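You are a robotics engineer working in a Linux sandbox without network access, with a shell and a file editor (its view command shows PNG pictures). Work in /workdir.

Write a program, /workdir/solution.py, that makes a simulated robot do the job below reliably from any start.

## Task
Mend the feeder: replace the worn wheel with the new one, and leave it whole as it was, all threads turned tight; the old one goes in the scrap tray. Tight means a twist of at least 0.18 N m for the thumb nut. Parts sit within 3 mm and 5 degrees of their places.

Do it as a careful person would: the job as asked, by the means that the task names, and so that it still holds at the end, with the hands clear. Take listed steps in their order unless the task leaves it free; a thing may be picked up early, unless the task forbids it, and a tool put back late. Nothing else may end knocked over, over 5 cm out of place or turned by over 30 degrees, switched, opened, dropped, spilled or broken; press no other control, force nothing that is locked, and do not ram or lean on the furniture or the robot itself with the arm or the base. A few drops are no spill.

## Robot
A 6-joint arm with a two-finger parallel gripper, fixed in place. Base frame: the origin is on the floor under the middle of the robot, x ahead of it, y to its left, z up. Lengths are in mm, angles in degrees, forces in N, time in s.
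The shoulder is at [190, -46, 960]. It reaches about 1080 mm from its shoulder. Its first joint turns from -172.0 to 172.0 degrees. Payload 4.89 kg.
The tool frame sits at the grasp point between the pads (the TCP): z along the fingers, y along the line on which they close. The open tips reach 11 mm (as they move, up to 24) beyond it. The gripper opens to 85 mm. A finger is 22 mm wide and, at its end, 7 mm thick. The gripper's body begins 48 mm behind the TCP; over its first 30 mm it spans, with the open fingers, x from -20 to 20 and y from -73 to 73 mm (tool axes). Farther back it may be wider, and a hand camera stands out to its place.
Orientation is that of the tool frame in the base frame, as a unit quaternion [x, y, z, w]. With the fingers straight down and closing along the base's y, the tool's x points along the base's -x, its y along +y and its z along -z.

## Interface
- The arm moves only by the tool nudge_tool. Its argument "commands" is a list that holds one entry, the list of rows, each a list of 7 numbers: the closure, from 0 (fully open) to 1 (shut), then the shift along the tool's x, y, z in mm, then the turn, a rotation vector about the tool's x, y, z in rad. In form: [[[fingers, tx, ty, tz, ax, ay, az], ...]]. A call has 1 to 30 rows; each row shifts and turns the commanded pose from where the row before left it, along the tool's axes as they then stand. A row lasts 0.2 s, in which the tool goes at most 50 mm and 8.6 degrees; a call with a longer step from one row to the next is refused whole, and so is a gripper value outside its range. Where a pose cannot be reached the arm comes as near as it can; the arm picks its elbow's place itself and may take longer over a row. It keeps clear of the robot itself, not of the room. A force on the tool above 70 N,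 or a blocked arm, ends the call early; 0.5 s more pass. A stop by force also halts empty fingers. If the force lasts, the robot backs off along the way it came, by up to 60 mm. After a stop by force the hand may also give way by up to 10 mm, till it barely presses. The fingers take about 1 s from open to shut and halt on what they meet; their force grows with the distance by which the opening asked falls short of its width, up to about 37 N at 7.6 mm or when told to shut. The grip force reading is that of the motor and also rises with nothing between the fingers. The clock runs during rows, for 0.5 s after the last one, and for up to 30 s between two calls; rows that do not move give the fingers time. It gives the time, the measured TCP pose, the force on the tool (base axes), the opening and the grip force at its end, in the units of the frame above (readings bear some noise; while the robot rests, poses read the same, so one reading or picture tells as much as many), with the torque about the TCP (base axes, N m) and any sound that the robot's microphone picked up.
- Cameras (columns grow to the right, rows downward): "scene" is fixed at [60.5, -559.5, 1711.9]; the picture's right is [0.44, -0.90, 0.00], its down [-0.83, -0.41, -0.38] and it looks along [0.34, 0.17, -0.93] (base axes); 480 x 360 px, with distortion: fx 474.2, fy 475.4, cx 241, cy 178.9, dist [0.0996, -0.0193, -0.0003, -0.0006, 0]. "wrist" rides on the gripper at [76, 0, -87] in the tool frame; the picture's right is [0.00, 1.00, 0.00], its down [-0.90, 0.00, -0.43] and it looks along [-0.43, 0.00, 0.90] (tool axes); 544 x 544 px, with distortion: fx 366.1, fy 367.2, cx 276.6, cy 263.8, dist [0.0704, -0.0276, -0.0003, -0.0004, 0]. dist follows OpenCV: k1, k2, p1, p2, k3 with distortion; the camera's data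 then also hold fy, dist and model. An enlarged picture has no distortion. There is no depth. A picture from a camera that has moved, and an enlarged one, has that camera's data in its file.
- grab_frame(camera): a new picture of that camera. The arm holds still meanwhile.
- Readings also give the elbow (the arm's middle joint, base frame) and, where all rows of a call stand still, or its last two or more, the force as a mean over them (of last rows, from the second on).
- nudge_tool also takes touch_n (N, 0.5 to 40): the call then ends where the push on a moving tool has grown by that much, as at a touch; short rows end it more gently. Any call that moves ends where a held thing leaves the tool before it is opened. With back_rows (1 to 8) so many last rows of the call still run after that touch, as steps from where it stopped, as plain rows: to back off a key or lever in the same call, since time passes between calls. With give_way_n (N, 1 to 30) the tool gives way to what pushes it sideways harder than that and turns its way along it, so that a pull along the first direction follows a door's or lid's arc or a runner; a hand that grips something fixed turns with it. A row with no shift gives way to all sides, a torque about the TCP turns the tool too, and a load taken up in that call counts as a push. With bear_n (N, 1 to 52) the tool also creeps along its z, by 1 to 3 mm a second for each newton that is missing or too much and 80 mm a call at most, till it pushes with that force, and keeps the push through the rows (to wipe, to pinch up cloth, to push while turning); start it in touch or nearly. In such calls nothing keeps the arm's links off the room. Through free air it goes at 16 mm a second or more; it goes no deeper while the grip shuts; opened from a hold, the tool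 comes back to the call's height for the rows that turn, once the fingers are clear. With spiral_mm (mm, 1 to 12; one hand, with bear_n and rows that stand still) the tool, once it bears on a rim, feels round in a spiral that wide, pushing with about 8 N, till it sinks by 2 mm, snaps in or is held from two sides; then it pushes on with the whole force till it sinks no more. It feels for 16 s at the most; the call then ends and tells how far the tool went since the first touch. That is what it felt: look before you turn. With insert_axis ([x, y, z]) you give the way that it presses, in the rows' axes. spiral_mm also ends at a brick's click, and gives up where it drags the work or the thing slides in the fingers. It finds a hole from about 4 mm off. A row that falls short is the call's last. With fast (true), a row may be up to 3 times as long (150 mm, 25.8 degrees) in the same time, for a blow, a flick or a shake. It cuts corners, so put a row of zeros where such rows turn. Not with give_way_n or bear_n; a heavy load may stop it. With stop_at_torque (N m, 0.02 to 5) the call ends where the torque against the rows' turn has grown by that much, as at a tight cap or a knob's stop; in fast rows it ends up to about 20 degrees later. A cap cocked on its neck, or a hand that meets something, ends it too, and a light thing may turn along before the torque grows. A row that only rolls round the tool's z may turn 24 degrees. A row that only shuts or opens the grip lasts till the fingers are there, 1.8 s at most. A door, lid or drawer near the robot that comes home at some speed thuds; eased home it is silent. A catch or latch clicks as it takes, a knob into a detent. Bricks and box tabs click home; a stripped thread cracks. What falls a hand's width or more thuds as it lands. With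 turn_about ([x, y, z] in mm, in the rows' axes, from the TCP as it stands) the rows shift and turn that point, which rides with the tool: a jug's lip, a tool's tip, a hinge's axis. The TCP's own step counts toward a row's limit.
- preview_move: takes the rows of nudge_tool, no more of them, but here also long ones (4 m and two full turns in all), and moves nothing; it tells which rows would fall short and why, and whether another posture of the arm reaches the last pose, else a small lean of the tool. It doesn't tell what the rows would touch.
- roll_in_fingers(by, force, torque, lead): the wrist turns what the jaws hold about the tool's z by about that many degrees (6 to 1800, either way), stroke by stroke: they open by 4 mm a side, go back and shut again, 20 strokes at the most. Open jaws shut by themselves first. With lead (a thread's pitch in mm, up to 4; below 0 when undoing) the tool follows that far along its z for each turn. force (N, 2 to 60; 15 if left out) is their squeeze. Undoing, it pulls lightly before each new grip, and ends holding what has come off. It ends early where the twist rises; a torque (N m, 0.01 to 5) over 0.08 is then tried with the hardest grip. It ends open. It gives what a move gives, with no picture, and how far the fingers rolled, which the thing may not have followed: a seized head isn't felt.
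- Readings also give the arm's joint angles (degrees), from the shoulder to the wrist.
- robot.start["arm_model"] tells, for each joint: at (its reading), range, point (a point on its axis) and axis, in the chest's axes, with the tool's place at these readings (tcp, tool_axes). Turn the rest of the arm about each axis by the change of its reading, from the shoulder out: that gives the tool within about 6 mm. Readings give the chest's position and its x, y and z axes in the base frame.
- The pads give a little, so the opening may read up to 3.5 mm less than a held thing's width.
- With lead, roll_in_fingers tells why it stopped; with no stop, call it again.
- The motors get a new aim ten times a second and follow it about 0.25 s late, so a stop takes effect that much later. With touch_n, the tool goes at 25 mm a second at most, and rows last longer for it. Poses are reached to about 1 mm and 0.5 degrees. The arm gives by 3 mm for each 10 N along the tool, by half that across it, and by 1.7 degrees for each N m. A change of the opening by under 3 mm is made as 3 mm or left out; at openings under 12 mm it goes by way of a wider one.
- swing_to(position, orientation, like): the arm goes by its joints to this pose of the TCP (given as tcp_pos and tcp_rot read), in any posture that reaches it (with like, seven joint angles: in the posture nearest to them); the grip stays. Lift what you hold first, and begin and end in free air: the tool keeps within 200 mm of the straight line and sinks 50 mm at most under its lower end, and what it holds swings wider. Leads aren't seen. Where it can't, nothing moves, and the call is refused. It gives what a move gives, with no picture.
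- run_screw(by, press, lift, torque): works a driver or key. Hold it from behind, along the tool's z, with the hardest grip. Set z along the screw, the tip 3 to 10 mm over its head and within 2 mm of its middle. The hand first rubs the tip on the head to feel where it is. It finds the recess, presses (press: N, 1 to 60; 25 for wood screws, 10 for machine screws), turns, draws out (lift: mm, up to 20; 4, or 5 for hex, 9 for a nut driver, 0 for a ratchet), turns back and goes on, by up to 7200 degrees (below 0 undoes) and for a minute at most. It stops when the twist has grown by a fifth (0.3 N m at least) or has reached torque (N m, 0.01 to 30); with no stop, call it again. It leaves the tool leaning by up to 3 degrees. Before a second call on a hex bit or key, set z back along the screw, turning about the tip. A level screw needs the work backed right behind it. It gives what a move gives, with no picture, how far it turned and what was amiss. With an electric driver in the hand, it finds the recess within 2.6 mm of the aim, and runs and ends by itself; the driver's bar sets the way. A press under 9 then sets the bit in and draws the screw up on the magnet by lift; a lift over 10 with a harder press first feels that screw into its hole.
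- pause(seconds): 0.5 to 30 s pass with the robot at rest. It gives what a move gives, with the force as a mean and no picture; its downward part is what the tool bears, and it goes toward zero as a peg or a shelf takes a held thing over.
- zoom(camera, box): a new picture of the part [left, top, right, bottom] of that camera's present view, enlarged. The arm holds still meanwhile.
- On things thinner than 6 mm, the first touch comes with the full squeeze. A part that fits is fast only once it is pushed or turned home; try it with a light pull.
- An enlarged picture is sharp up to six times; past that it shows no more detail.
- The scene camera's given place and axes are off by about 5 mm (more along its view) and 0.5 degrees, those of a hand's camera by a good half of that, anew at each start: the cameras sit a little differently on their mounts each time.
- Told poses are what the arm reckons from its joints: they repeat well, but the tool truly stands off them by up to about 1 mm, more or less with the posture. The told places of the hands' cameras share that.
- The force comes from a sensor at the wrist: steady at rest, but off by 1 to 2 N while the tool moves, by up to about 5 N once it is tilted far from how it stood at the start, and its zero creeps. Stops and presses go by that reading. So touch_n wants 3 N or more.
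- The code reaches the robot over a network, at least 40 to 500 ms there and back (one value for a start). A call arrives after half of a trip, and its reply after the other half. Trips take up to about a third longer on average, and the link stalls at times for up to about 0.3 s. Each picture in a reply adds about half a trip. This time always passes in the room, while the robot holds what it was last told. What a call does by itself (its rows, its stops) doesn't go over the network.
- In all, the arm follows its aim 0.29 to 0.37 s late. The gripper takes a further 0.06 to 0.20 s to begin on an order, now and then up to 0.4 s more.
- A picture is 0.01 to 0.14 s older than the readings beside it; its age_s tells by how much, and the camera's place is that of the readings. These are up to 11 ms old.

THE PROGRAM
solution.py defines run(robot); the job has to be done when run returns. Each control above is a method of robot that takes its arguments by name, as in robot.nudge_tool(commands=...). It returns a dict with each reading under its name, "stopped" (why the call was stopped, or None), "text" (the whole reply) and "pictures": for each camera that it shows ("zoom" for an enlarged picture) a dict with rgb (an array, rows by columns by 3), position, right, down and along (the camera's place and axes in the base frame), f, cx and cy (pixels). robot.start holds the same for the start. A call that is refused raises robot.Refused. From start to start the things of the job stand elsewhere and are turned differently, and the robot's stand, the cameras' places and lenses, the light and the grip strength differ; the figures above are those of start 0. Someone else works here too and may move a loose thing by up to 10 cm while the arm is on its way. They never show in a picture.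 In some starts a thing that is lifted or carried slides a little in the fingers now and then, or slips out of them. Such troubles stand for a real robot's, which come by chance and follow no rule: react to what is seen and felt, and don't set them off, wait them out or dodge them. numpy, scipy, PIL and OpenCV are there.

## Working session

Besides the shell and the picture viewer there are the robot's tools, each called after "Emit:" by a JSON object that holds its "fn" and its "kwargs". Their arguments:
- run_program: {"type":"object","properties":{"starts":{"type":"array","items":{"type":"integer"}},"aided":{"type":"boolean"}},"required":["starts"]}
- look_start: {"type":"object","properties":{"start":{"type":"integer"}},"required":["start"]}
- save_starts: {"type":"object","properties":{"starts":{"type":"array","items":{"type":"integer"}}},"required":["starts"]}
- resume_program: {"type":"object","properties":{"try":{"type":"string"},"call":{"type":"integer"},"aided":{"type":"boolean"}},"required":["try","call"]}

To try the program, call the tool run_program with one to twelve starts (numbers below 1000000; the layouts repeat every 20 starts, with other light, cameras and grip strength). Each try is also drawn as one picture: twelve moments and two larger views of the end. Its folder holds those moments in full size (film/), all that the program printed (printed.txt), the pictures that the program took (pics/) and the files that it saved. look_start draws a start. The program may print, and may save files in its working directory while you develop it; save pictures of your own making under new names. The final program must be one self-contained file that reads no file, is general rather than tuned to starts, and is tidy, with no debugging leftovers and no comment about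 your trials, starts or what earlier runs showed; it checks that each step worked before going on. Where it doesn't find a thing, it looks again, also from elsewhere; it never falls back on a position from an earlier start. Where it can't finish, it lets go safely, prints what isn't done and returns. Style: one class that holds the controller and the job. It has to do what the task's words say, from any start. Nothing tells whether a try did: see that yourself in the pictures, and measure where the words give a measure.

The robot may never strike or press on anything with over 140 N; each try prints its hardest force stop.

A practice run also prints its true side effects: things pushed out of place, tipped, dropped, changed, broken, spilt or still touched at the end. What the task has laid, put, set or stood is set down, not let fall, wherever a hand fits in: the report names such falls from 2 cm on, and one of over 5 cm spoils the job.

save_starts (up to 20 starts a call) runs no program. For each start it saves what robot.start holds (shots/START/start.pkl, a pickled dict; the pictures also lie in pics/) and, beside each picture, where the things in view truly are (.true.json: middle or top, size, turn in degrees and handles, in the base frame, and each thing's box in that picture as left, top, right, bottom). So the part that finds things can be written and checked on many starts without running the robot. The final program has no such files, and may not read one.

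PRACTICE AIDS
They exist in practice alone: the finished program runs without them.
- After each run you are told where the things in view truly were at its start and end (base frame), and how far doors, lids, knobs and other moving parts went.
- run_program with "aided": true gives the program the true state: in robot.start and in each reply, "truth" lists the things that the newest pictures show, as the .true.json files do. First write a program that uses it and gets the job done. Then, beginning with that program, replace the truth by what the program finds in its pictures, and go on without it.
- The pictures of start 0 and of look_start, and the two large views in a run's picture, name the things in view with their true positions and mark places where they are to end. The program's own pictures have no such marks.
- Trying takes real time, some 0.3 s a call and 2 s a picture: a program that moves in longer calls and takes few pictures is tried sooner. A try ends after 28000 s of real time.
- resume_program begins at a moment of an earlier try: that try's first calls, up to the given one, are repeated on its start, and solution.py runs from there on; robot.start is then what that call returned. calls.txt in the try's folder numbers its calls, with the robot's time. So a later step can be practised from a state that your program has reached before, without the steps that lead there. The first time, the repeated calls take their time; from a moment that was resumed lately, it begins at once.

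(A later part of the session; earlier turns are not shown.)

```bash
cd /workdir && ls && wc -l src/*.py && cat src/00_head.py src/10_motion.py
```

```text
build.sh
col.py
d_drop.py
d_full.py
d_nut.py
d_survey.py
dev_tail.py
lib.py
m.png
m2.png
mont.py
off.py
pics
runs
shots
solution.py
src
start0
t1.py
t10.py
t11.py
t12.py
t13.py
t14.py
t15.py
t16.py
t17.py
t2.py
t3.py
t4.py
t5.py
t6.py
t7.py
t8.py
t9.py
tab.py
   88 src/00_head.py
  163 src/10_motion.py
  262 src/20_vision.py
  150 src/30_feeder.py
  309 src/40_bench.py
  297 src/50_handling.py
  113 src/60_job.py
 1382 total
"""Replace the worn drive wheel of the filament feeder and put the feeder together again.

Lengths are in mm, angles in degrees, forces in N and torques in N m. Places are in the robot's
base frame unless a comment says otherwise.
"""
from types import SimpleNamespace as Record

import cv2
import numpy as np
from scipy import ndimage
from scipy.optimize import least_squares
from scipy.spatial.transform import Rotation

UP = np.array([0.0, 0.0, 1.0])

# The feeder. Heights count from the bench top, whose own height is measured by touch.
USUAL_BENCH_HEIGHT = 740.0
STUD_OFFSET = 42.0
STUD_TOP = 111.0
SHAFT_TOP = 102.0
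THREAD_PITCH = 1.0
THREAD_LENGTH = 6.3
TIGHT = 0.18
DRAW_UP = 0.3

# The feeder without its parts, as boxes: the span along it, the span from front to back, the height.
BASE_PLATE = ((-61.0, 61.0), (-41.0, 41.0), 4.0)
DECK = ((-56.0, 56.0), (-27.0, 39.0), 61.0)
FEEDER_BOXES = [BASE_PLATE, DECK, ((-83.0, 83.0), (-13.0, 13.0), 9.0), ((-71.0, 71.0), (9.0, 19.0), 73.0),
                ((-56.0, 56.0), (12.0, 39.0), 78.0), ((-5.0, 5.0), (-5.0, 5.0), SHAFT_TOP),
                ((-48.0, -36.0), (-6.0, 6.0), STUD_TOP), ((36.0, 48.0), (-6.0, 6.0), STUD_TOP)]

# The parts. width: what the fingers take; face, bore: the widths of the top face and of its hole;
# rounding: how ill-defined that face's outer edge is; side, seat: the stud (-1, 1) or shaft (0) that
# the part sits on, and the height of its underside there; grip: how far over its top the TCP stands;
# play: by how much the fingers open beyond its width in the feeder.
NUTS = [Record(name=name, colour="grey", length=26.0, width=26.0, height=15.0, face=24.4, bore=6.7, rounding=0.15,
               side=side, seat=99.0, grip=12.0, play=10.0)
        for name, side in (("left thumb nut", -1), ("right thumb nut", 1))]
NUT = NUTS[0]
COVER = Record(name="cover", colour="blue", length=112.0, width=40.0, height=8.0, face=None, bore=9.6, stud_bore=7.7,
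               rounding=0.3, side=0, seat=91.0, grip=16.0, play=12.0)
BUSH = Record(name="spacer bush", colour="grey", length=18.0, width=18.0, height=13.0, face=18.0, bore=8.7,
              rounding=0.0, side=0, seat=77.0, grip=14.0, play=10.0)
WORN_WHEEL, NEW_WHEEL = (Record(name=name, colour=colour, length=24.0, width=24.0, height=16.0, face=24.0, bore=8.7,
                                rounding=0.0, side=0, seat=61.0, grip=14.5, play=6.0)
                         for name, colour in (("worn wheel", "brown"), ("new wheel", "brass")))
TRAY = Record(name="scrap tray", length=110.0, width=90.0, height=25.0, floor=4.0)

# The hand.
FULL_OPENING = 85.0
TIP_REACH = 24.0
WRIST_RANGE = 165.0
ROLL_PER_ROW = 23.95
STROKE_ROWS = 13
SURVEY_HEIGHT = 340.0
CLEAR_HEIGHT = 165.0
CLOSE_HEIGHT = 190.0
RIGHTING_LEAN = -54.0

# The map of the bench around the feeder.
MAP_REACH = 480.0
MAP_CELL = 2.0
TALLEST = 280.0
UNKNOWN, FREE, LOW = range(3)


class FeederRepair:
    """The controller of the arm and the job. A step that may be tried again raises
    InterruptedError; one that cannot be finished raises RuntimeError."""

    def __init__(self, robot):
        self.robot = robot
        self.now = robot.start
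        self.aim = self.hand_turn()
        self.closure = 0.0
        self.mount_error = np.zeros(6)
        self.bench = USUAL_BENCH_HEIGHT
        self.bench_tints = None
        self.feeder = None
        self.map = None
        self.held = None
        self.hold = None
        self.fitted = [*NUTS, COVER, BUSH, WORN_WHEEL]
        self.turns_undone = {nut.name: 0.0 for nut in NUTS}
        self.last_seen = {}
        self.failed_stances = []

    # ------------------------------------------------------------------ the arm's geometry

    @staticmethod
    def heading(yaw):
        return np.array([np.cos(np.radians(yaw)), np.sin(np.radians(yaw)), 0.0])

    @staticmethod
    def spin(yaw):
        return Rotation.from_euler("z", yaw, degrees=True).as_matrix()

    @classmethod
    def attitude(cls, yaw, lean=0.0):
        """The tool's axes with the fingers down and the camera looking along yaw. A lean swings
        the finger tips away from the camera's side."""
        tipped = Rotation.from_euler("y", 180.0 - lean, degrees=True).as_matrix()
        return cls.spin(yaw) @ tipped

    def hand_place(self):
        return np.array(self.now["tcp_pos"], float)

    def hand_turn(self):
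        return Rotation.from_quat(self.now["tcp_rot"]).as_matrix()

    def hand_angles(self):
        """The commanded yaw, counted on through full turns as the wrist is wound, and lean."""
        joints = self.now["joint angles"]
        wound = joints[0] - joints[6]
        yaw = np.degrees(np.arctan2(-self.aim[0, 1], self.aim[1, 1]))
        lean = np.degrees(np.arctan2(self.aim[:, 2] @ self.heading(yaw), -self.aim[2, 2]))
        return wound + (yaw - wound + 180.0) % 360.0 - 180.0, lean

    def bearing(self, place):
        """The direction of a place from the arm's first joint."""
        pivot = self.robot.start["arm_model"]["point"][0]
        return np.degrees(np.arctan2(place[1] - pivot[1], place[0] - pivot[0]))

    def forward(self, joints):
        """The joints' points and axes, and the tool's place and axes, at these joint angles."""
        model = self.robot.start["arm_model"]
        turn = np.array(self.robot.start["chest axes"], float).T
        shift = np.array(self.robot.start["chest position"], float)
        changes = np.radians(joints - np.array(model["at"]))
        steps = Rotation.from_rotvec(np.array(model["axis"]) * changes[:, None]).as_matrix()
        points, axes = [], []
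        for point, axis, step in zip(np.array(model["point"]), np.array(model["axis"]), steps):
            points.append(shift + turn @ point)
            axes.append(turn @ axis)
            turn = turn @ step
            shift = points[-1] - turn @ point
        return np.array(points), np.array(axes), shift + turn @ model["tcp"], turn @ np.array(model["tool_axes"]).T

    def posture(self, place, yaw, lean=0.0):
        """The joint angles for a tool pose, or None where the arm does not reach it with ease."""
        wanted = self.attitude(yaw, lean)
        base = self.bearing(place) - 12.0
        joints = np.array([base, 25.0, 0.0, 85.0, 110.0, 90.0, base - yaw])
        for _ in range(25):
            points, axes, tcp, turn = self.forward(joints)
            miss = np.r_[place - tcp, 300.0 * Rotation.from_matrix(wanted @ turn.T).as_rotvec()]
            if np.linalg.norm(miss) < 1.0:
                limits = np.array(self.robot.start["arm_model"]["range"])
                inside = np.all((joints >= limits[:, 0]) & (joints <= limits[:, 1]))
                easy = 22.0 < joints[3] < 145.0 and 20.0 < joints[5] < 160.0 and abs(joints[6]) < WRIST_RANGE
                return joints if inside and easy else None
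            slopes = np.c_[np.cross(axes, tcp - points), 300.0 * axes].T
            change = np.degrees(slopes.T @ np.linalg.solve(slopes @ slopes.T + 100.0 * np.eye(6), miss))
            joints = joints + change * min(1.0, 25.0 / np.abs(change).max())
        return None

    def unwound(self, place, yaw):
        """The same yaw, by full turns as near as can be to the middle of the wrist's range."""
        middle = self.bearing(place) - 12.0
        return middle + (yaw - middle + 180.0) % 360.0 - 180.0

    # ------------------------------------------------------------------ moving

    def send(self, rows, **options):
        """Runs rows and keeps track of the commanded axes. Tells whether all rows ran."""
        rows = [[self.closure] + [float(value) for value in row] for row in rows]
        self.now = self.robot.nudge_tool(commands=[rows], **options)
        stopped = self.now["stopped"]
        if stopped or "bear_n" in options:
            self.aim = self.hand_turn()
        else:
            for row in rows:
                self.aim = self.aim @ Rotation.from_rotvec(row[4:]).as_matrix()
            drift = Rotation.from_matrix(self.aim.T @ self.hand_turn()).as_rotvec()
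            self.aim = self.aim @ Rotation.from_rotvec(0.25 * drift).as_matrix()
        if self.held and (self.now["opening"] < self.held.width - 6.0 or "left the tool" in str(stopped)):
            part, self.held = self.held, None
            self.last_seen[part.name] = Record(centre=self.hand_place(), yaw=self.hand_angles()[0] + self.hold.flip)
            raise InterruptedError(f"the {part.name} slipped out of the fingers")
        if stopped and not options:
            raise InterruptedError(f"the arm was stopped: {stopped}")
        return not stopped

    def follow(self, poses, **options):
        """Goes through poses, one row each. Tells whether it got to the last."""
        place, turn, rows = self.hand_place(), self.aim, []
        for next_place, next_turn in poses:
            shift = np.round(turn.T @ (next_place - place), 1)
            twist = np.round(Rotation.from_matrix(turn.T @ next_turn).as_rotvec(), 3)
            place, turn = place + turn @ shift, turn @ Rotation.from_rotvec(twist).as_matrix()
            rows.append(np.r_[shift, twist])
        return all(self.send(rows[first:first + 30], **options) for first in range(0, len(rows), 30))

    def move(self, place, yaw=None, lean=None, step=35.0, **options):
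        """Goes straight to a pose, by rows of at most step mm."""
        start, angles = self.hand_place(), np.array(self.hand_angles())
        change = np.array([0.0 if yaw is None else yaw - angles[0], 0.0 if lean is None else lean - angles[1]])
        count = int(np.ceil(max(np.linalg.norm(place - start) / step, np.linalg.norm(change) / 7.5, 1.0)))
        shares = np.arange(1, count + 1) / count
        return self.follow([(start + s * (place - start), self.attitude(*(angles + s * change))) for s in shares],
                           **options)

    def move_to_height(self, height, step=25.0, **options):
        return self.move(np.r_[self.hand_place()[:2], height], step=step, **options)

    def travel(self, place, yaw, lean=0.0):
        """Goes to a pose, over whatever stands in the way. A part is carried as low as the way allows,
        so that it does not fall far if it slips."""
        start, end = np.r_[self.hand_place(), self.hand_angles()], np.r_[place, yaw, lean]
        span = max(np.linalg.norm((end - start)[:2]), 2.0 * np.linalg.norm((end - start)[3:]))
        path = np.linspace(start, end, int(span / 6.0) + 2)
        along = np.linspace(0.0, span, len(path))
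        lowest = np.array([pose[2] + 8.0 - self.headroom(pose[:3], *pose[3:], margin=10, floor=14.0) for pose in path])
        lowest = np.minimum(lowest, self.bench + SURVEY_HEIGHT)
        if not self.held:
            lowest = np.maximum(lowest, np.maximum(path[:, 2], self.bench + CLEAR_HEIGHT))
        lowest[[0, -1]] = np.maximum(lowest, path[:, 2])[[0, -1]]
        path[:, 2] = np.max(lowest - 2.0 * np.abs(along[:, None] - along), 1)
        step = 16.0 if self.held else 40.0
        if path[0, 2] > start[2] + 2.0:
            self.move_to_height(path[0, 2], step=0.7 * step)
        legs = np.diff(path, axis=0)
        rows = np.cumsum(np.r_[0.0, np.maximum(np.linalg.norm(legs[:, :3], axis=1) / step,
                                               np.linalg.norm(legs[:, 3:], axis=1) / 7.0)])
        stops = np.linspace(0.0, rows[-1], int(rows[-1]) + 2)[1:]
        poses = np.transpose([np.interp(stops, rows, column) for column in path.T])
        self.follow([(pose[:3], self.attitude(*pose[3:])) for pose in poses])
        if path[-1, 2] > end[2] + 1.0:
            self.move(place, yaw, lean, step=0.7 * step)

    def centre_on(self, target, within, offset=np.zeros(3)):
        """Trims the pose until a point that rides with the tool stands over the target."""
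        for _ in range(4):
            miss = (target - self.hand_place() - self.hand_turn() @ offset) * [1.0, 1.0, 0.0]
            if np.linalg.norm(miss) < within:
                return
            self.move(self.hand_place() + miss)

    def open_to(self, width):
        self.held = None
        self.closure = float(np.clip(1.0 - width / FULL_OPENING, 0.0, 1.0))
        self.send([np.zeros(6)])

    def roll(self, degrees, rows=1, **options):
        """Turns the tool about its own axis, clockwise from above, by so much in each row."""
        return self.send([[0.0, 0.0, 0.0, 0.0, 0.0, round(np.radians(degrees), 3)]] * rows, **options)

    def rest(self, rows):
        self.send([np.zeros(6)] * rows)
```

```bash
cd /workdir && cat src/20_vision.py src/30_feeder.py
```

```text
    # ------------------------------------------------------------------ pictures

    def as_view(self, picture, on_hand=True):
        """A picture with its camera's data. The hand camera's pose is reckoned from the tool's, so
        that what it shows lies in the frame in which the arm is moved."""
        told = self.robot.start["pictures"]["wrist"] if on_hand else picture
        left, _, right = np.linalg.svd(np.array([told["right"], told["down"], told["along"]], float).T)
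        view = Record(rgb=np.asarray(picture["rgb"], np.float32), place=np.array(told["position"], float),
                      axes=left @ right, focal=np.array([picture["f"], picture.get("fy", picture["f"])]),
                      middle=np.array([picture["cx"], picture["cy"]]),
                      dist=np.array(picture.get("dist", np.zeros(5)), float), on_hand=on_hand,
                      tcp=self.hand_place(), tool=self.hand_turn(), clear=np.ones(picture["rgb"].shape[:2], np.uint8))
        if on_hand:
            moved = view.tool @ Rotation.from_quat(self.robot.start["tcp_rot"]).as_matrix().T
            view.place = view.tcp + moved @ (view.place - self.robot.start["tcp_pos"])
            view.axes = moved @ view.axes
        return view

    def look(self, camera="wrist"):
        self.rest(1)
        view = self.as_view(self.robot.grab_frame(camera=camera)["pictures"][camera], camera == "wrist")
        if view.on_hand:
            view.clear -= self.silhouette(view, [view.tcp + solid @ view.tool.T for solid in self.hand_solids()])
        return view

    def look_closely(self, point, radius):
        """An enlarged picture of a point's surroundings."""
        self.rest(1)
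        view = self.as_view(self.robot.start["pictures"]["wrist"])
        half = radius * view.focal[0] / np.linalg.norm(point - view.place)
        middle = np.clip(self.project(view, point), half, np.array(view.rgb.shape[1::-1]) - half)
        box = [int(edge) for edge in np.r_[middle - half, middle + half]]
        return self.as_view(self.robot.zoom(camera="wrist", box=box)["pictures"]["zoom"])

    def camera(self, view):
        """Where a view's camera truly is, and its axes."""
        if not view.on_hand:
            return view.place, view.axes
        skew = Rotation.from_rotvec(view.tool @ self.mount_error[3:]).as_matrix()
        return view.place + view.tool @ self.mount_error[:3], skew @ view.axes

    @staticmethod
    def distort(view, rays):
        k1, k2, p1, p2, k3 = view.dist
        x, y = rays[..., 0], rays[..., 1]
        r2 = np.minimum(x * x + y * y, 1.5)
        radial = 1.0 + r2 * (k1 + r2 * (k2 + r2 * k3))
        return np.stack([x * radial + 2 * p1 * x * y + p2 * (r2 + 2 * x * x),
                         y * radial + 2 * p2 * x * y + p1 * (r2 + 2 * y * y)], -1)

    def project(self, view, points):
        place, axes = self.camera(view)
        local = (points - place) @ axes
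        rays = np.clip(local[..., :2] / np.maximum(local[..., 2:], 1e-3), -5.0, 5.0)
        return self.distort(view, rays) * view.focal + view.middle

    def meet(self, view, pixels, origin, normal=UP):
        """The points where the rays through pixels meet a plane."""
        place, axes = self.camera(view)
        seen = (pixels - view.middle) / view.focal
        rays = seen
        for _ in range(6):
            rays = rays + seen - self.distort(view, rays)
        rays = np.concatenate([rays, np.ones_like(rays[..., :1])], -1) @ axes.T
        return place + rays * (((origin - place) @ normal) / (rays @ normal))[..., None]

    @staticmethod
    def sample(image, pixels):
        pixels = pixels.astype(np.float32)
        return cv2.remap(image, pixels[..., 0], pixels[..., 1], cv2.INTER_LINEAR, borderMode=cv2.BORDER_REPLICATE)

    def silhouette(self, view, solids):
        """The pixels of a view that convex solids, each given by its corners, cover."""
        covered = np.zeros_like(view.clear)
        for solid in solids:
            cv2.fillConvexPoly(covered, cv2.convexHull(np.round(self.project(view, solid)).astype(np.int32)), 1)
        return covered

    @staticmethod
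    def box(xs, ys, zs):
        return np.array([(x, y, z) for x in xs for y in ys for z in zs], float)

    @staticmethod
    def disc(width):
        return cv2.getStructuringElement(cv2.MORPH_ELLIPSE, (int(width) | 1,) * 2)

    def hand_solids(self):
        """What the hand camera sees of the hand and its load, with a margin, in the tool frame."""
        inner, tip = self.now["opening"] / 2.0 - 2.0, self.tip_reach(self.now["opening"]) + 3.0
        solids = [np.array([(x, side * y, z) for x in (-14.0, 14.0) for y, z in corners])
                  for side in (-1.0, 1.0)
                  for corners in ([(inner, tip), (inner + 16, tip), (inner + 30, tip - 42), (inner, tip - 42)],
                                  [(inner, tip - 34), (inner + 30, tip - 30), (80, -38), (80, -70), (12, -70)])]
        solids.append(self.box((-22.0, 22.0), (-45.0, 45.0), (-48.0, -70.0)))
        if self.held:
            sides = [np.array([-1.0, 1.0]) * (size / 2.0 + 5.0) for size in (self.held.length, self.held.width)]
            solids.append(self.hold.offset + self.box(*sides, (-5.0, self.held.height + 6.0)))
        return solids

    @staticmethod
    def tip_reach(opening):
        """How far the finger tips reach beyond the TCP."""
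        return np.interp(opening, [0.0, 20.0, 40.0, 60.0, 85.0], [TIP_REACH, 23.8, 22.3, 19.0, 11.0])

    @staticmethod
    def in_picture(view, pixels):
        return np.all((pixels > 2.0) & (pixels < np.array(view.clear.shape[::-1]) - 3.0), -1)

    def plan_view(self, view, middle, half, cell):
        """A view redrawn from straight above on the level plane through middle."""
        steps = np.arange(-round(half / cell), round(half / cell) + 1) * cell
        points = middle + np.stack([*np.meshgrid(steps, steps), np.zeros((len(steps), len(steps)))], -1)
        pixels = self.project(view, points)
        seen = (self.sample(view.clear, pixels) > 0) & self.in_picture(view, pixels)
        return Record(rgb=self.sample(view.rgb, pixels), seen=seen, points=points, cell=cell)

    @staticmethod
    def tints(rgb):
        """The logarithms of red and of blue over green, which shade leaves much as they are."""
        light = np.log(rgb + 4.0)
        return light[..., 0] - light[..., 1], light[..., 2] - light[..., 1]

    def colour_mask(self, rgb, colour):
        red, blue = self.tints(cv2.GaussianBlur(rgb, (0, 0), 0.7))
        if colour == "blue":
            usual = self.bench_tints if self.bench_tints is not None else (np.median(red), np.median(blue))
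            return (blue - red > usual[1] - usual[0] + 0.4) & (blue > usual[1] + 0.15) & (rgb[..., 2] > 30)
        if colour == "orange":
            return (red > 0.4) & (red < 1.1) & (blue < -0.7) & (rgb[..., 0] > 50)
        return (red > 0.7) & (red + blue > 0.3) & (rgb[..., 0] > 35)

    # ------------------------------------------------------------------ outlines

    @staticmethod
    def outline(part, bore_only=False):
        """The edges of a part's top face: points in its plane, their outward normals, the group of
        edges that each belongs to (0 for the rims of holes) and how ill-defined the edge is there."""
        def circle(along, width, outward):
            angles = np.linspace(0.0, 2.0 * np.pi, int(width * 4), endpoint=False)
            normals = np.c_[np.cos(angles), np.sin(angles)]
            return np.c_[normals * width / 2.0 + [along, 0.0], normals * outward]

        holes, edges = [circle(0.0, part.bore, -1.0)], []
        if part is COVER:
            half_length, half_width = (np.array([part.length, part.width]) - part.rounding) / 2.0
            for side in (-1.0, 1.0):
                holes.append(circle(side * STUD_OFFSET, part.stud_bore, -1.0))
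                edges.append([(x * half_length, side * half_width, 0.0, side) for x in np.linspace(-0.95, 0.95, 50)])
                edges.append([(side * half_length, y * half_width, side, 0.0) for y in np.linspace(-0.85, 0.85, 24)])
        elif not bore_only:
            edges.append(circle(0.0, part.face, 1.0))
        both = np.vstack(holes + edges)
        outer = np.arange(len(both)) >= len(np.vstack(holes))
        return Record(points=both[:, :2], normals=both[:, 2:], group=outer.astype(int), rounding=part.rounding * outer)

    def lying_outline(self, view, part, centre, yaw):
        """The outline that a ring on its side, its axis along yaw, has in a view; drawn in the level
        plane through its centre."""
        angles = np.linspace(0.0, 2.0 * np.pi, 40, endpoint=False)
        rims = np.vstack([np.c_[np.full(40, end * part.height), part.width * np.c_[np.cos(angles), np.sin(angles)]]
                          for end in (-1.0, 1.0)]) / 2.0
        ray = self.spin(yaw).T @ (view.place - centre)
        flat = ((rims * ray[2] - rims[:, 2:] * ray) / (ray[2] - rims[:, 2:]))[:, :2]
        hull = cv2.convexHull(flat.astype(np.float32))[:, 0]
        hull = np.vstack([hull, hull[0]])
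        way = np.cumsum(np.r_[0.0, np.linalg.norm(np.diff(hull, axis=0), axis=1)])
        points = np.transpose([np.interp(np.linspace(0.0, way[-1], 120, endpoint=False), way, column) for column in hull.T])
        normals = (np.roll(points, -1, 0) - np.roll(points, 1, 0))[:, ::-1] * [1.0, -1.0]
        normals /= np.linalg.norm(normals, axis=1, keepdims=True)
        side = 1 + np.round(np.arctan2(normals[:, 1], normals[:, 0]) / (np.pi / 2.0)).astype(int) % 4
        return Record(points=points, normals=normals, group=side, rounding=np.full(120, 0.1 + 1.5 * part.rounding))

    def match(self, plan, outlines):
        """For each outline, given with its yaw, and each cell of a plan view: how well the edges around
        the cell run along that outline (-1 to 1)."""
        light = cv2.GaussianBlur(np.sqrt(plan.rgb + 4.0), (0, 0), 0.9)
        dy, dx = np.gradient(light, axis=(0, 1))
        weight = (plan.seen / ((dx * dx + dy * dy).sum(2) + 0.01)).astype(np.float32)
        fields = [weight * field.sum(2) for field in (dx * dx - dy * dy, 2.0 * dx * dy)]
        scores = np.zeros((len(outlines), *weight.shape), np.float32)
        for score, (outline, yaw) in zip(scores, outlines):
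            turn = self.spin(yaw)[:2, :2]
            columns, rows = np.round(turn @ outline.points.T / plan.cell).astype(int)
            reach = max(np.abs(columns).max(), np.abs(rows).max())
            x, y = turn @ outline.normals.T
            for field, wanted in zip(fields, (x * x - y * y, 2.0 * x * y)):
                kernel = np.zeros((2 * reach + 1, 2 * reach + 1), np.float32)
                np.add.at(kernel, (rows + reach, columns + reach), wanted / len(wanted))
                score += cv2.filter2D(field, -1, kernel, borderType=cv2.BORDER_CONSTANT)
        return scores

    def likely_places(self, view, outlines, near, radius, least_score=0.25):
        """The places, within radius of a point and at its height, whose edges run most like one of
        the outlines; the best first."""
        size = np.linalg.norm(outlines[0][0].points, axis=1).max()
        cell = max(0.3, radius / 400.0, 0.8 * np.linalg.norm(near - view.place) / view.focal[0])
        plan = self.plan_view(view, near, radius + size + 2.0, cell)
        scores = self.match(plan, outlines)
        score = scores.max(0) * (np.linalg.norm(plan.points - near, axis=2) <= radius)
        peaks = np.argwhere((score == ndimage.maximum_filter(score, int(min(size, 12.0) / cell))) & (score > least_score))
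        return [(plan.points[row, column], *outlines[np.argmax(scores[:, row, column])])
                for row, column in sorted(peaks, key=lambda peak: -score[tuple(peak)])]

    def edge_pixels(self, view, outline, centre, turn, reach):
        """The pixel of the sharpest colour step within reach of each point of an outline, and
        whether there is a clear step at all."""
        steps = np.linspace(-1.6 * reach, 1.6 * reach, 49)
        pixel_size = np.linalg.norm(centre - view.place) / view.focal[0]

        def pixels_at(shifts):
            flat = outline.points[:, None] + shifts[..., None] * outline.normals[:, None]
            return self.project(view, centre + flat @ turn[:, :2].T)

        blur = max(0.6 * pixel_size, 0.08) / (steps[1] - steps[0])
        profile = self.sample(cv2.GaussianBlur(view.rgb, (0, 0), 0.7), pixels_at(steps[None, :]))
        slope = np.linalg.norm(ndimage.gaussian_filter1d(profile, blur, 1, order=1, mode="nearest"), axis=2) * blur
        best = np.argmax(slope * (np.abs(steps) <= reach) * (1.0 - 0.4 * (steps / reach) ** 2), 1)
        each = np.arange(len(best))
        for _ in range(3):
            best = np.clip(best - 1 + np.argmax([slope[each, best + k] for k in (-1, 0, 1)], 0), 2, len(steps) - 3)
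        before, peak, after = (slope[each, best + k] for k in (-1, 0, 1))
        fraction = 0.5 * (after - before) / np.maximum(2.0 * peak - before - after, 1e-6)
        found = pixels_at((steps[best] + np.clip(fraction, -0.5, 0.5) * (steps[1] - steps[0]))[:, None])[:, 0]
        return found, self.in_picture(view, found) & (peak > 0.8) & (peak >= np.maximum(before, after))

    def edge_misses(self, view, pixels, outline, centre, turn):
        """How far the edges found at pixels lie outside an outline."""
        flat = (self.meet(view, pixels, centre, turn[:, 2]) - centre) @ turn[:, :2]
        return ((flat - outline.points) * outline.normals).sum(1)

    def fit_outline(self, view, outline, pose, slack):
        """Fits an outline to a view. pose gives its centre and axes for a set of changes, which are
        expected to be about as large as slack. The fit's share tells how much of the outline was
        found, and its least share how much of the worst group of edges."""
        changes, slack = np.zeros(len(slack)), np.array(slack)
        pixel_size = np.linalg.norm(pose(changes)[0] - view.place) / view.focal[0]
        for reach in (2.0, 1.2, 0.7, 0.6):
            pixels, clear = self.edge_pixels(view, outline, *pose(changes),
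                                             max(reach + outline.rounding.max(), 2.0 * pixel_size))
            blur = np.hypot(max(0.25 * pixel_size, 0.12 * reach), outline.rounding)

            def misses(trial):
                return self.edge_misses(view, pixels, outline, *pose(trial)) * clear / blur

            changes = least_squares(lambda trial: np.r_[misses(trial), trial / slack], changes,
                                    loss="cauchy", x_scale=slack, max_nfev=15).x
        found = clear & (np.abs(misses(changes)) < 2.5)
        centre, turn = pose(changes)
        return Record(centre=centre, turn=turn, yaw=np.degrees(np.arctan2(turn[1, 0], turn[0, 0])), changes=changes,
                      view=view, outline=outline, pixels=pixels, found=found, share=found.mean(),
                      least_share=min(found[outline.group == group].mean() for group in np.unique(outline.group)))

    def fit_face(self, view, start, outline, yaw, depth_slack=4.0, tilt_slack=0.01):
        """Fits an outline that lies about level; its height follows from its size in the picture."""
        ray = start - self.camera(view)[0]

        def pose(changes):
            tilt = Rotation.from_rotvec(np.r_[changes[4:], 0.0], degrees=True).as_matrix()
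            return start + np.r_[changes[:2], 0.0] + changes[2] * ray / ray[2], tilt @ self.spin(yaw + changes[3])

        return self.fit_outline(view, outline, pose, [3.0, 3.0, depth_slack, 4.0, tilt_slack, tilt_slack])

    # ------------------------------------------------------------------ finding the feeder

    def patches(self, view, mask, height):
        """The patches of a mask, taken to lie at a height, each with the rectangle around it."""
        labels, _ = ndimage.label(mask & (view.clear > 0))
        found = []
        for index, box in enumerate(ndimage.find_objects(labels), 1):
            pixels = np.argwhere(labels[box] == index)[:, ::-1] + [box[1].start, box[0].start]
            if len(pixels) >= 25:
                flat = self.meet(view, pixels.astype(float), height * UP)[:, :2]
                middle, size, yaw = cv2.minAreaRect(flat.astype(np.float32))
                found.append(Record(centre=np.r_[middle, height], yaw=yaw + (90.0 if size[1] > size[0] else 0.0),
                                    length=max(size), width=min(size), pixels=pixels))
        return found

    def blue_plates(self, view, height):
        """Blue patches of about the cover's size."""
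        return [patch for patch in self.patches(view, self.colour_mask(view.rgb, "blue"), height)
                if 50.0 < patch.length < 190.0 and 15.0 < patch.width < 100.0]

    def feeder_guesses(self, view):
        """Places in a view that look like the feeder, the likeliest first. Its drawings on the
        leaflet look much the same, but they are smaller and have bright paper all round."""
        orange = self.colour_mask(view.rgb, "orange")
        guesses = []
        for plate in self.blue_plates(view, self.bench + COVER.seat + COVER.height):
            middle = plate.pixels.mean(0)
            size = COVER.length * view.focal[0] / np.linalg.norm(plate.centre - view.place)
            rows, columns = np.indices(orange.shape)
            distance = np.hypot(columns - middle[0], rows - middle[1]) / size
            if orange[distance < 0.7].mean() > 0.01 and np.linalg.norm(plate.centre[:2]) < 1200.0:
                around = view.rgb[(distance > 0.8) & (distance < 1.3)].mean(1)
                paper = np.percentile(around, 35) / np.percentile(view.rgb.mean(2), 97)
                guesses.append((paper + abs(np.log(plate.length / COVER.length)), plate))
        return [plate for _, plate in sorted(guesses, key=lambda guess: guess[0])]

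    def overlook(self, point, height=SURVEY_HEIGHT):
        """A picture of a point's surroundings, from above it or from as near as the arm gets."""
        yaw = self.unwound(point, self.bearing(point))
        for back in range(0, 700, 25):
            place = np.r_[point[:2], self.bench + height] - back * self.heading(yaw)
            lean = min(np.degrees(np.arctan2(0.6 * back, height + 90.0)), 30.0)
            place[2] = min(place[2] + max(0.0, 15.0 - self.headroom(place, yaw, lean)), self.bench + SURVEY_HEIGHT)
            if self.posture(place, yaw, lean) is not None:
                self.travel(place, yaw, lean)
                view = self.look()
                if self.map:
                    self.chart(view)
                return view
        raise InterruptedError("the arm cannot look there")

    def stud(self, side, height=0.0):
        """A point on the axis of the stud on one side (-1 or 1), or of the shaft (0)."""
        return np.r_[self.feeder.centre[:2], self.bench + height] + side * STUD_OFFSET * self.heading(self.feeder.yaw)

    def find_nuts(self, view, centre, yaw, radius):
        """The rims of both nuts' bores on a feeder near a place, or None."""
        cell = max(0.4, 0.8 * np.linalg.norm(centre - view.place) / view.focal[0])
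        plan = self.plan_view(view, centre, radius + 75.0, cell)
        score = self.match(plan, [(self.outline(NUT), 0.0)])[0]
        near = np.linalg.norm(plan.points - centre, axis=2) <= radius
        best = (-1.0,)
        for turn in np.arange(-12.0, 12.1, 1.0):
            for scale in (0.96, 0.98, 1.0, 1.02, 1.04):
                arm = scale * STUD_OFFSET * self.heading(yaw + turn)
                cells = np.round(arm[1::-1] / cell).astype(int)
                both = np.minimum(np.roll(score, cells, (0, 1)), np.roll(score, -cells, (0, 1))) * near
                if both.max() > best[0]:
                    best = (both.max(), plan.points[np.unravel_index(np.argmax(both), both.shape)], arm)
        faces = [self.fit_face(view, best[1] + side * best[2], self.outline(NUT), 0.0) for side in (-1.0, 1.0)]
        if best[0] < 0.25 or min(face.share for face in faces) < 0.45:
            return None
        starts = [self.meet(view, self.project(view, face.centre), centre) for face in faces]
        return [self.fit_face(view, start, self.outline(NUT, bore_only=True), 0.0) for start in starts]

    def try_feeder(self, guess):
        """Looks whether a guess is the feeder; if so, notes where it stands."""
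        view = self.overlook(guess.centre)
        top = self.bench + NUT.seat + NUT.height
        for plate in self.feeder_guesses(view):
            if abs(plate.length - COVER.length) < 18.0:
                fits = self.find_nuts(view, np.r_[plate.centre[:2], top], plate.yaw, 25.0)
                if fits:
                    across = fits[1].centre - fits[0].centre
                    self.feeder = Record(centre=np.r_[(fits[0].centre + fits[1].centre)[:2] / 2.0, top],
                                         yaw=np.degrees(np.arctan2(across[1], across[0])))
                    if (self.feeder.yaw - self.bearing(plate.centre)) % 360.0 < 180.0:
                        self.feeder.yaw += 180.0
                    self.feeder.facing = self.unwound(plate.centre, self.feeder.yaw + 90.0)
                    return True
        return False

    def locate_feeder(self):
        self.open_to(FULL_OPENING)
        self.move_to_height(max(self.hand_place()[2], self.bench + SURVEY_HEIGHT))
        for _ in range(2):
            if any(self.try_feeder(guess) for guess in self.feeder_guesses(self.look("scene"))[:3]):
                return
        start = self.bearing(self.hand_place())
        for bearing in sorted(range(-120, 121, 30), key=lambda angle: abs(angle - start)):
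            view = self.overlook(680.0 * self.heading(bearing))
            if any(self.try_feeder(guess) for guess in self.feeder_guesses(view)[:2]):
                return
        raise RuntimeError("the feeder was not found")

    def measure_feeder(self):
        """Finds the studs and the hand camera's true seat from several views of the nuts. Such
        views leave the height open, so a finger tip feels for that."""
        sights = []
        for turn, above in ((0.0, 170.0), (0.0, 55.0), (-90.0, 60.0), (-140.0, 110.0), (90.0, 60.0), (140.0, 110.0)):
            place, yaw = self.feeder.centre + above * UP, self.feeder.facing + turn
            if self.posture(place, yaw) is not None:
                self.travel(place, yaw)
                bores = self.find_nuts(self.look(), self.feeder.centre, self.feeder.yaw, 22.0)
                sights += [(turn, side, bore) for side, bore in zip((-1.0, 1.0), bores or []) if bore.share > 0.6]
        if len({turn for turn, _, _ in sights}) < 3:
            raise InterruptedError("the nuts were not seen from enough sides")
        self.adjust(sights, height_slack=30.0)
        self.open_to(0.0)
        self.travel(self.stud(1.0, NUT.seat + NUT.height + TIP_REACH + 16.0), self.feeder.facing)
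        if self.move_to_height(self.hand_place()[2] - 32.0, step=1.5, touch_n=3.0):
            raise InterruptedError("the nut was not felt where it was seen")
        self.rest(3)
        self.feeder.centre[2] = self.hand_place()[2] - TIP_REACH
        self.adjust(sights, height_slack=0.01)
        self.move_to_height(self.bench + CLEAR_HEIGHT)

    def adjust(self, sights, height_slack):
        """Fits the feeder's pose and the camera's seat to the rims of the nuts' bores as they were seen."""
        centre, yaw = self.feeder.centre.copy(), self.feeder.yaw
        slack = np.r_[[5.0] * 3, [0.007] * 3, 30.0, 30.0, height_slack, 10.0]

        def misses(changes):
            self.mount_error = changes[:6]
            offsets = []
            for _, side, bore in sights:
                nut = centre + changes[6:9] + side * STUD_OFFSET * self.heading(yaw + changes[9])
                outside = self.edge_misses(bore.view, bore.pixels, bore.outline, nut, bore.turn)
                shift_and_size = np.c_[bore.outline.normals, np.ones(len(outside))]
                offsets.append(np.linalg.lstsq(shift_and_size[bore.found], outside[bore.found], rcond=None)[0])
            return np.array(offsets)[:, :2].ravel()

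        changes = least_squares(lambda trial: np.r_[misses(trial) / 0.2, trial / slack],
                                np.r_[self.mount_error, np.zeros(4)], x_scale=slack, loss="soft_l1").x
        if np.percentile(np.abs(misses(changes)), 75) > 0.5:
            raise InterruptedError("the views of the feeder do not agree")
        self.feeder.centre, self.feeder.yaw = centre + changes[6:9], yaw + changes[9]
        self.feeder.facing += changes[9]
        self.bench = self.feeder.centre[2] - NUT.seat - NUT.height
```

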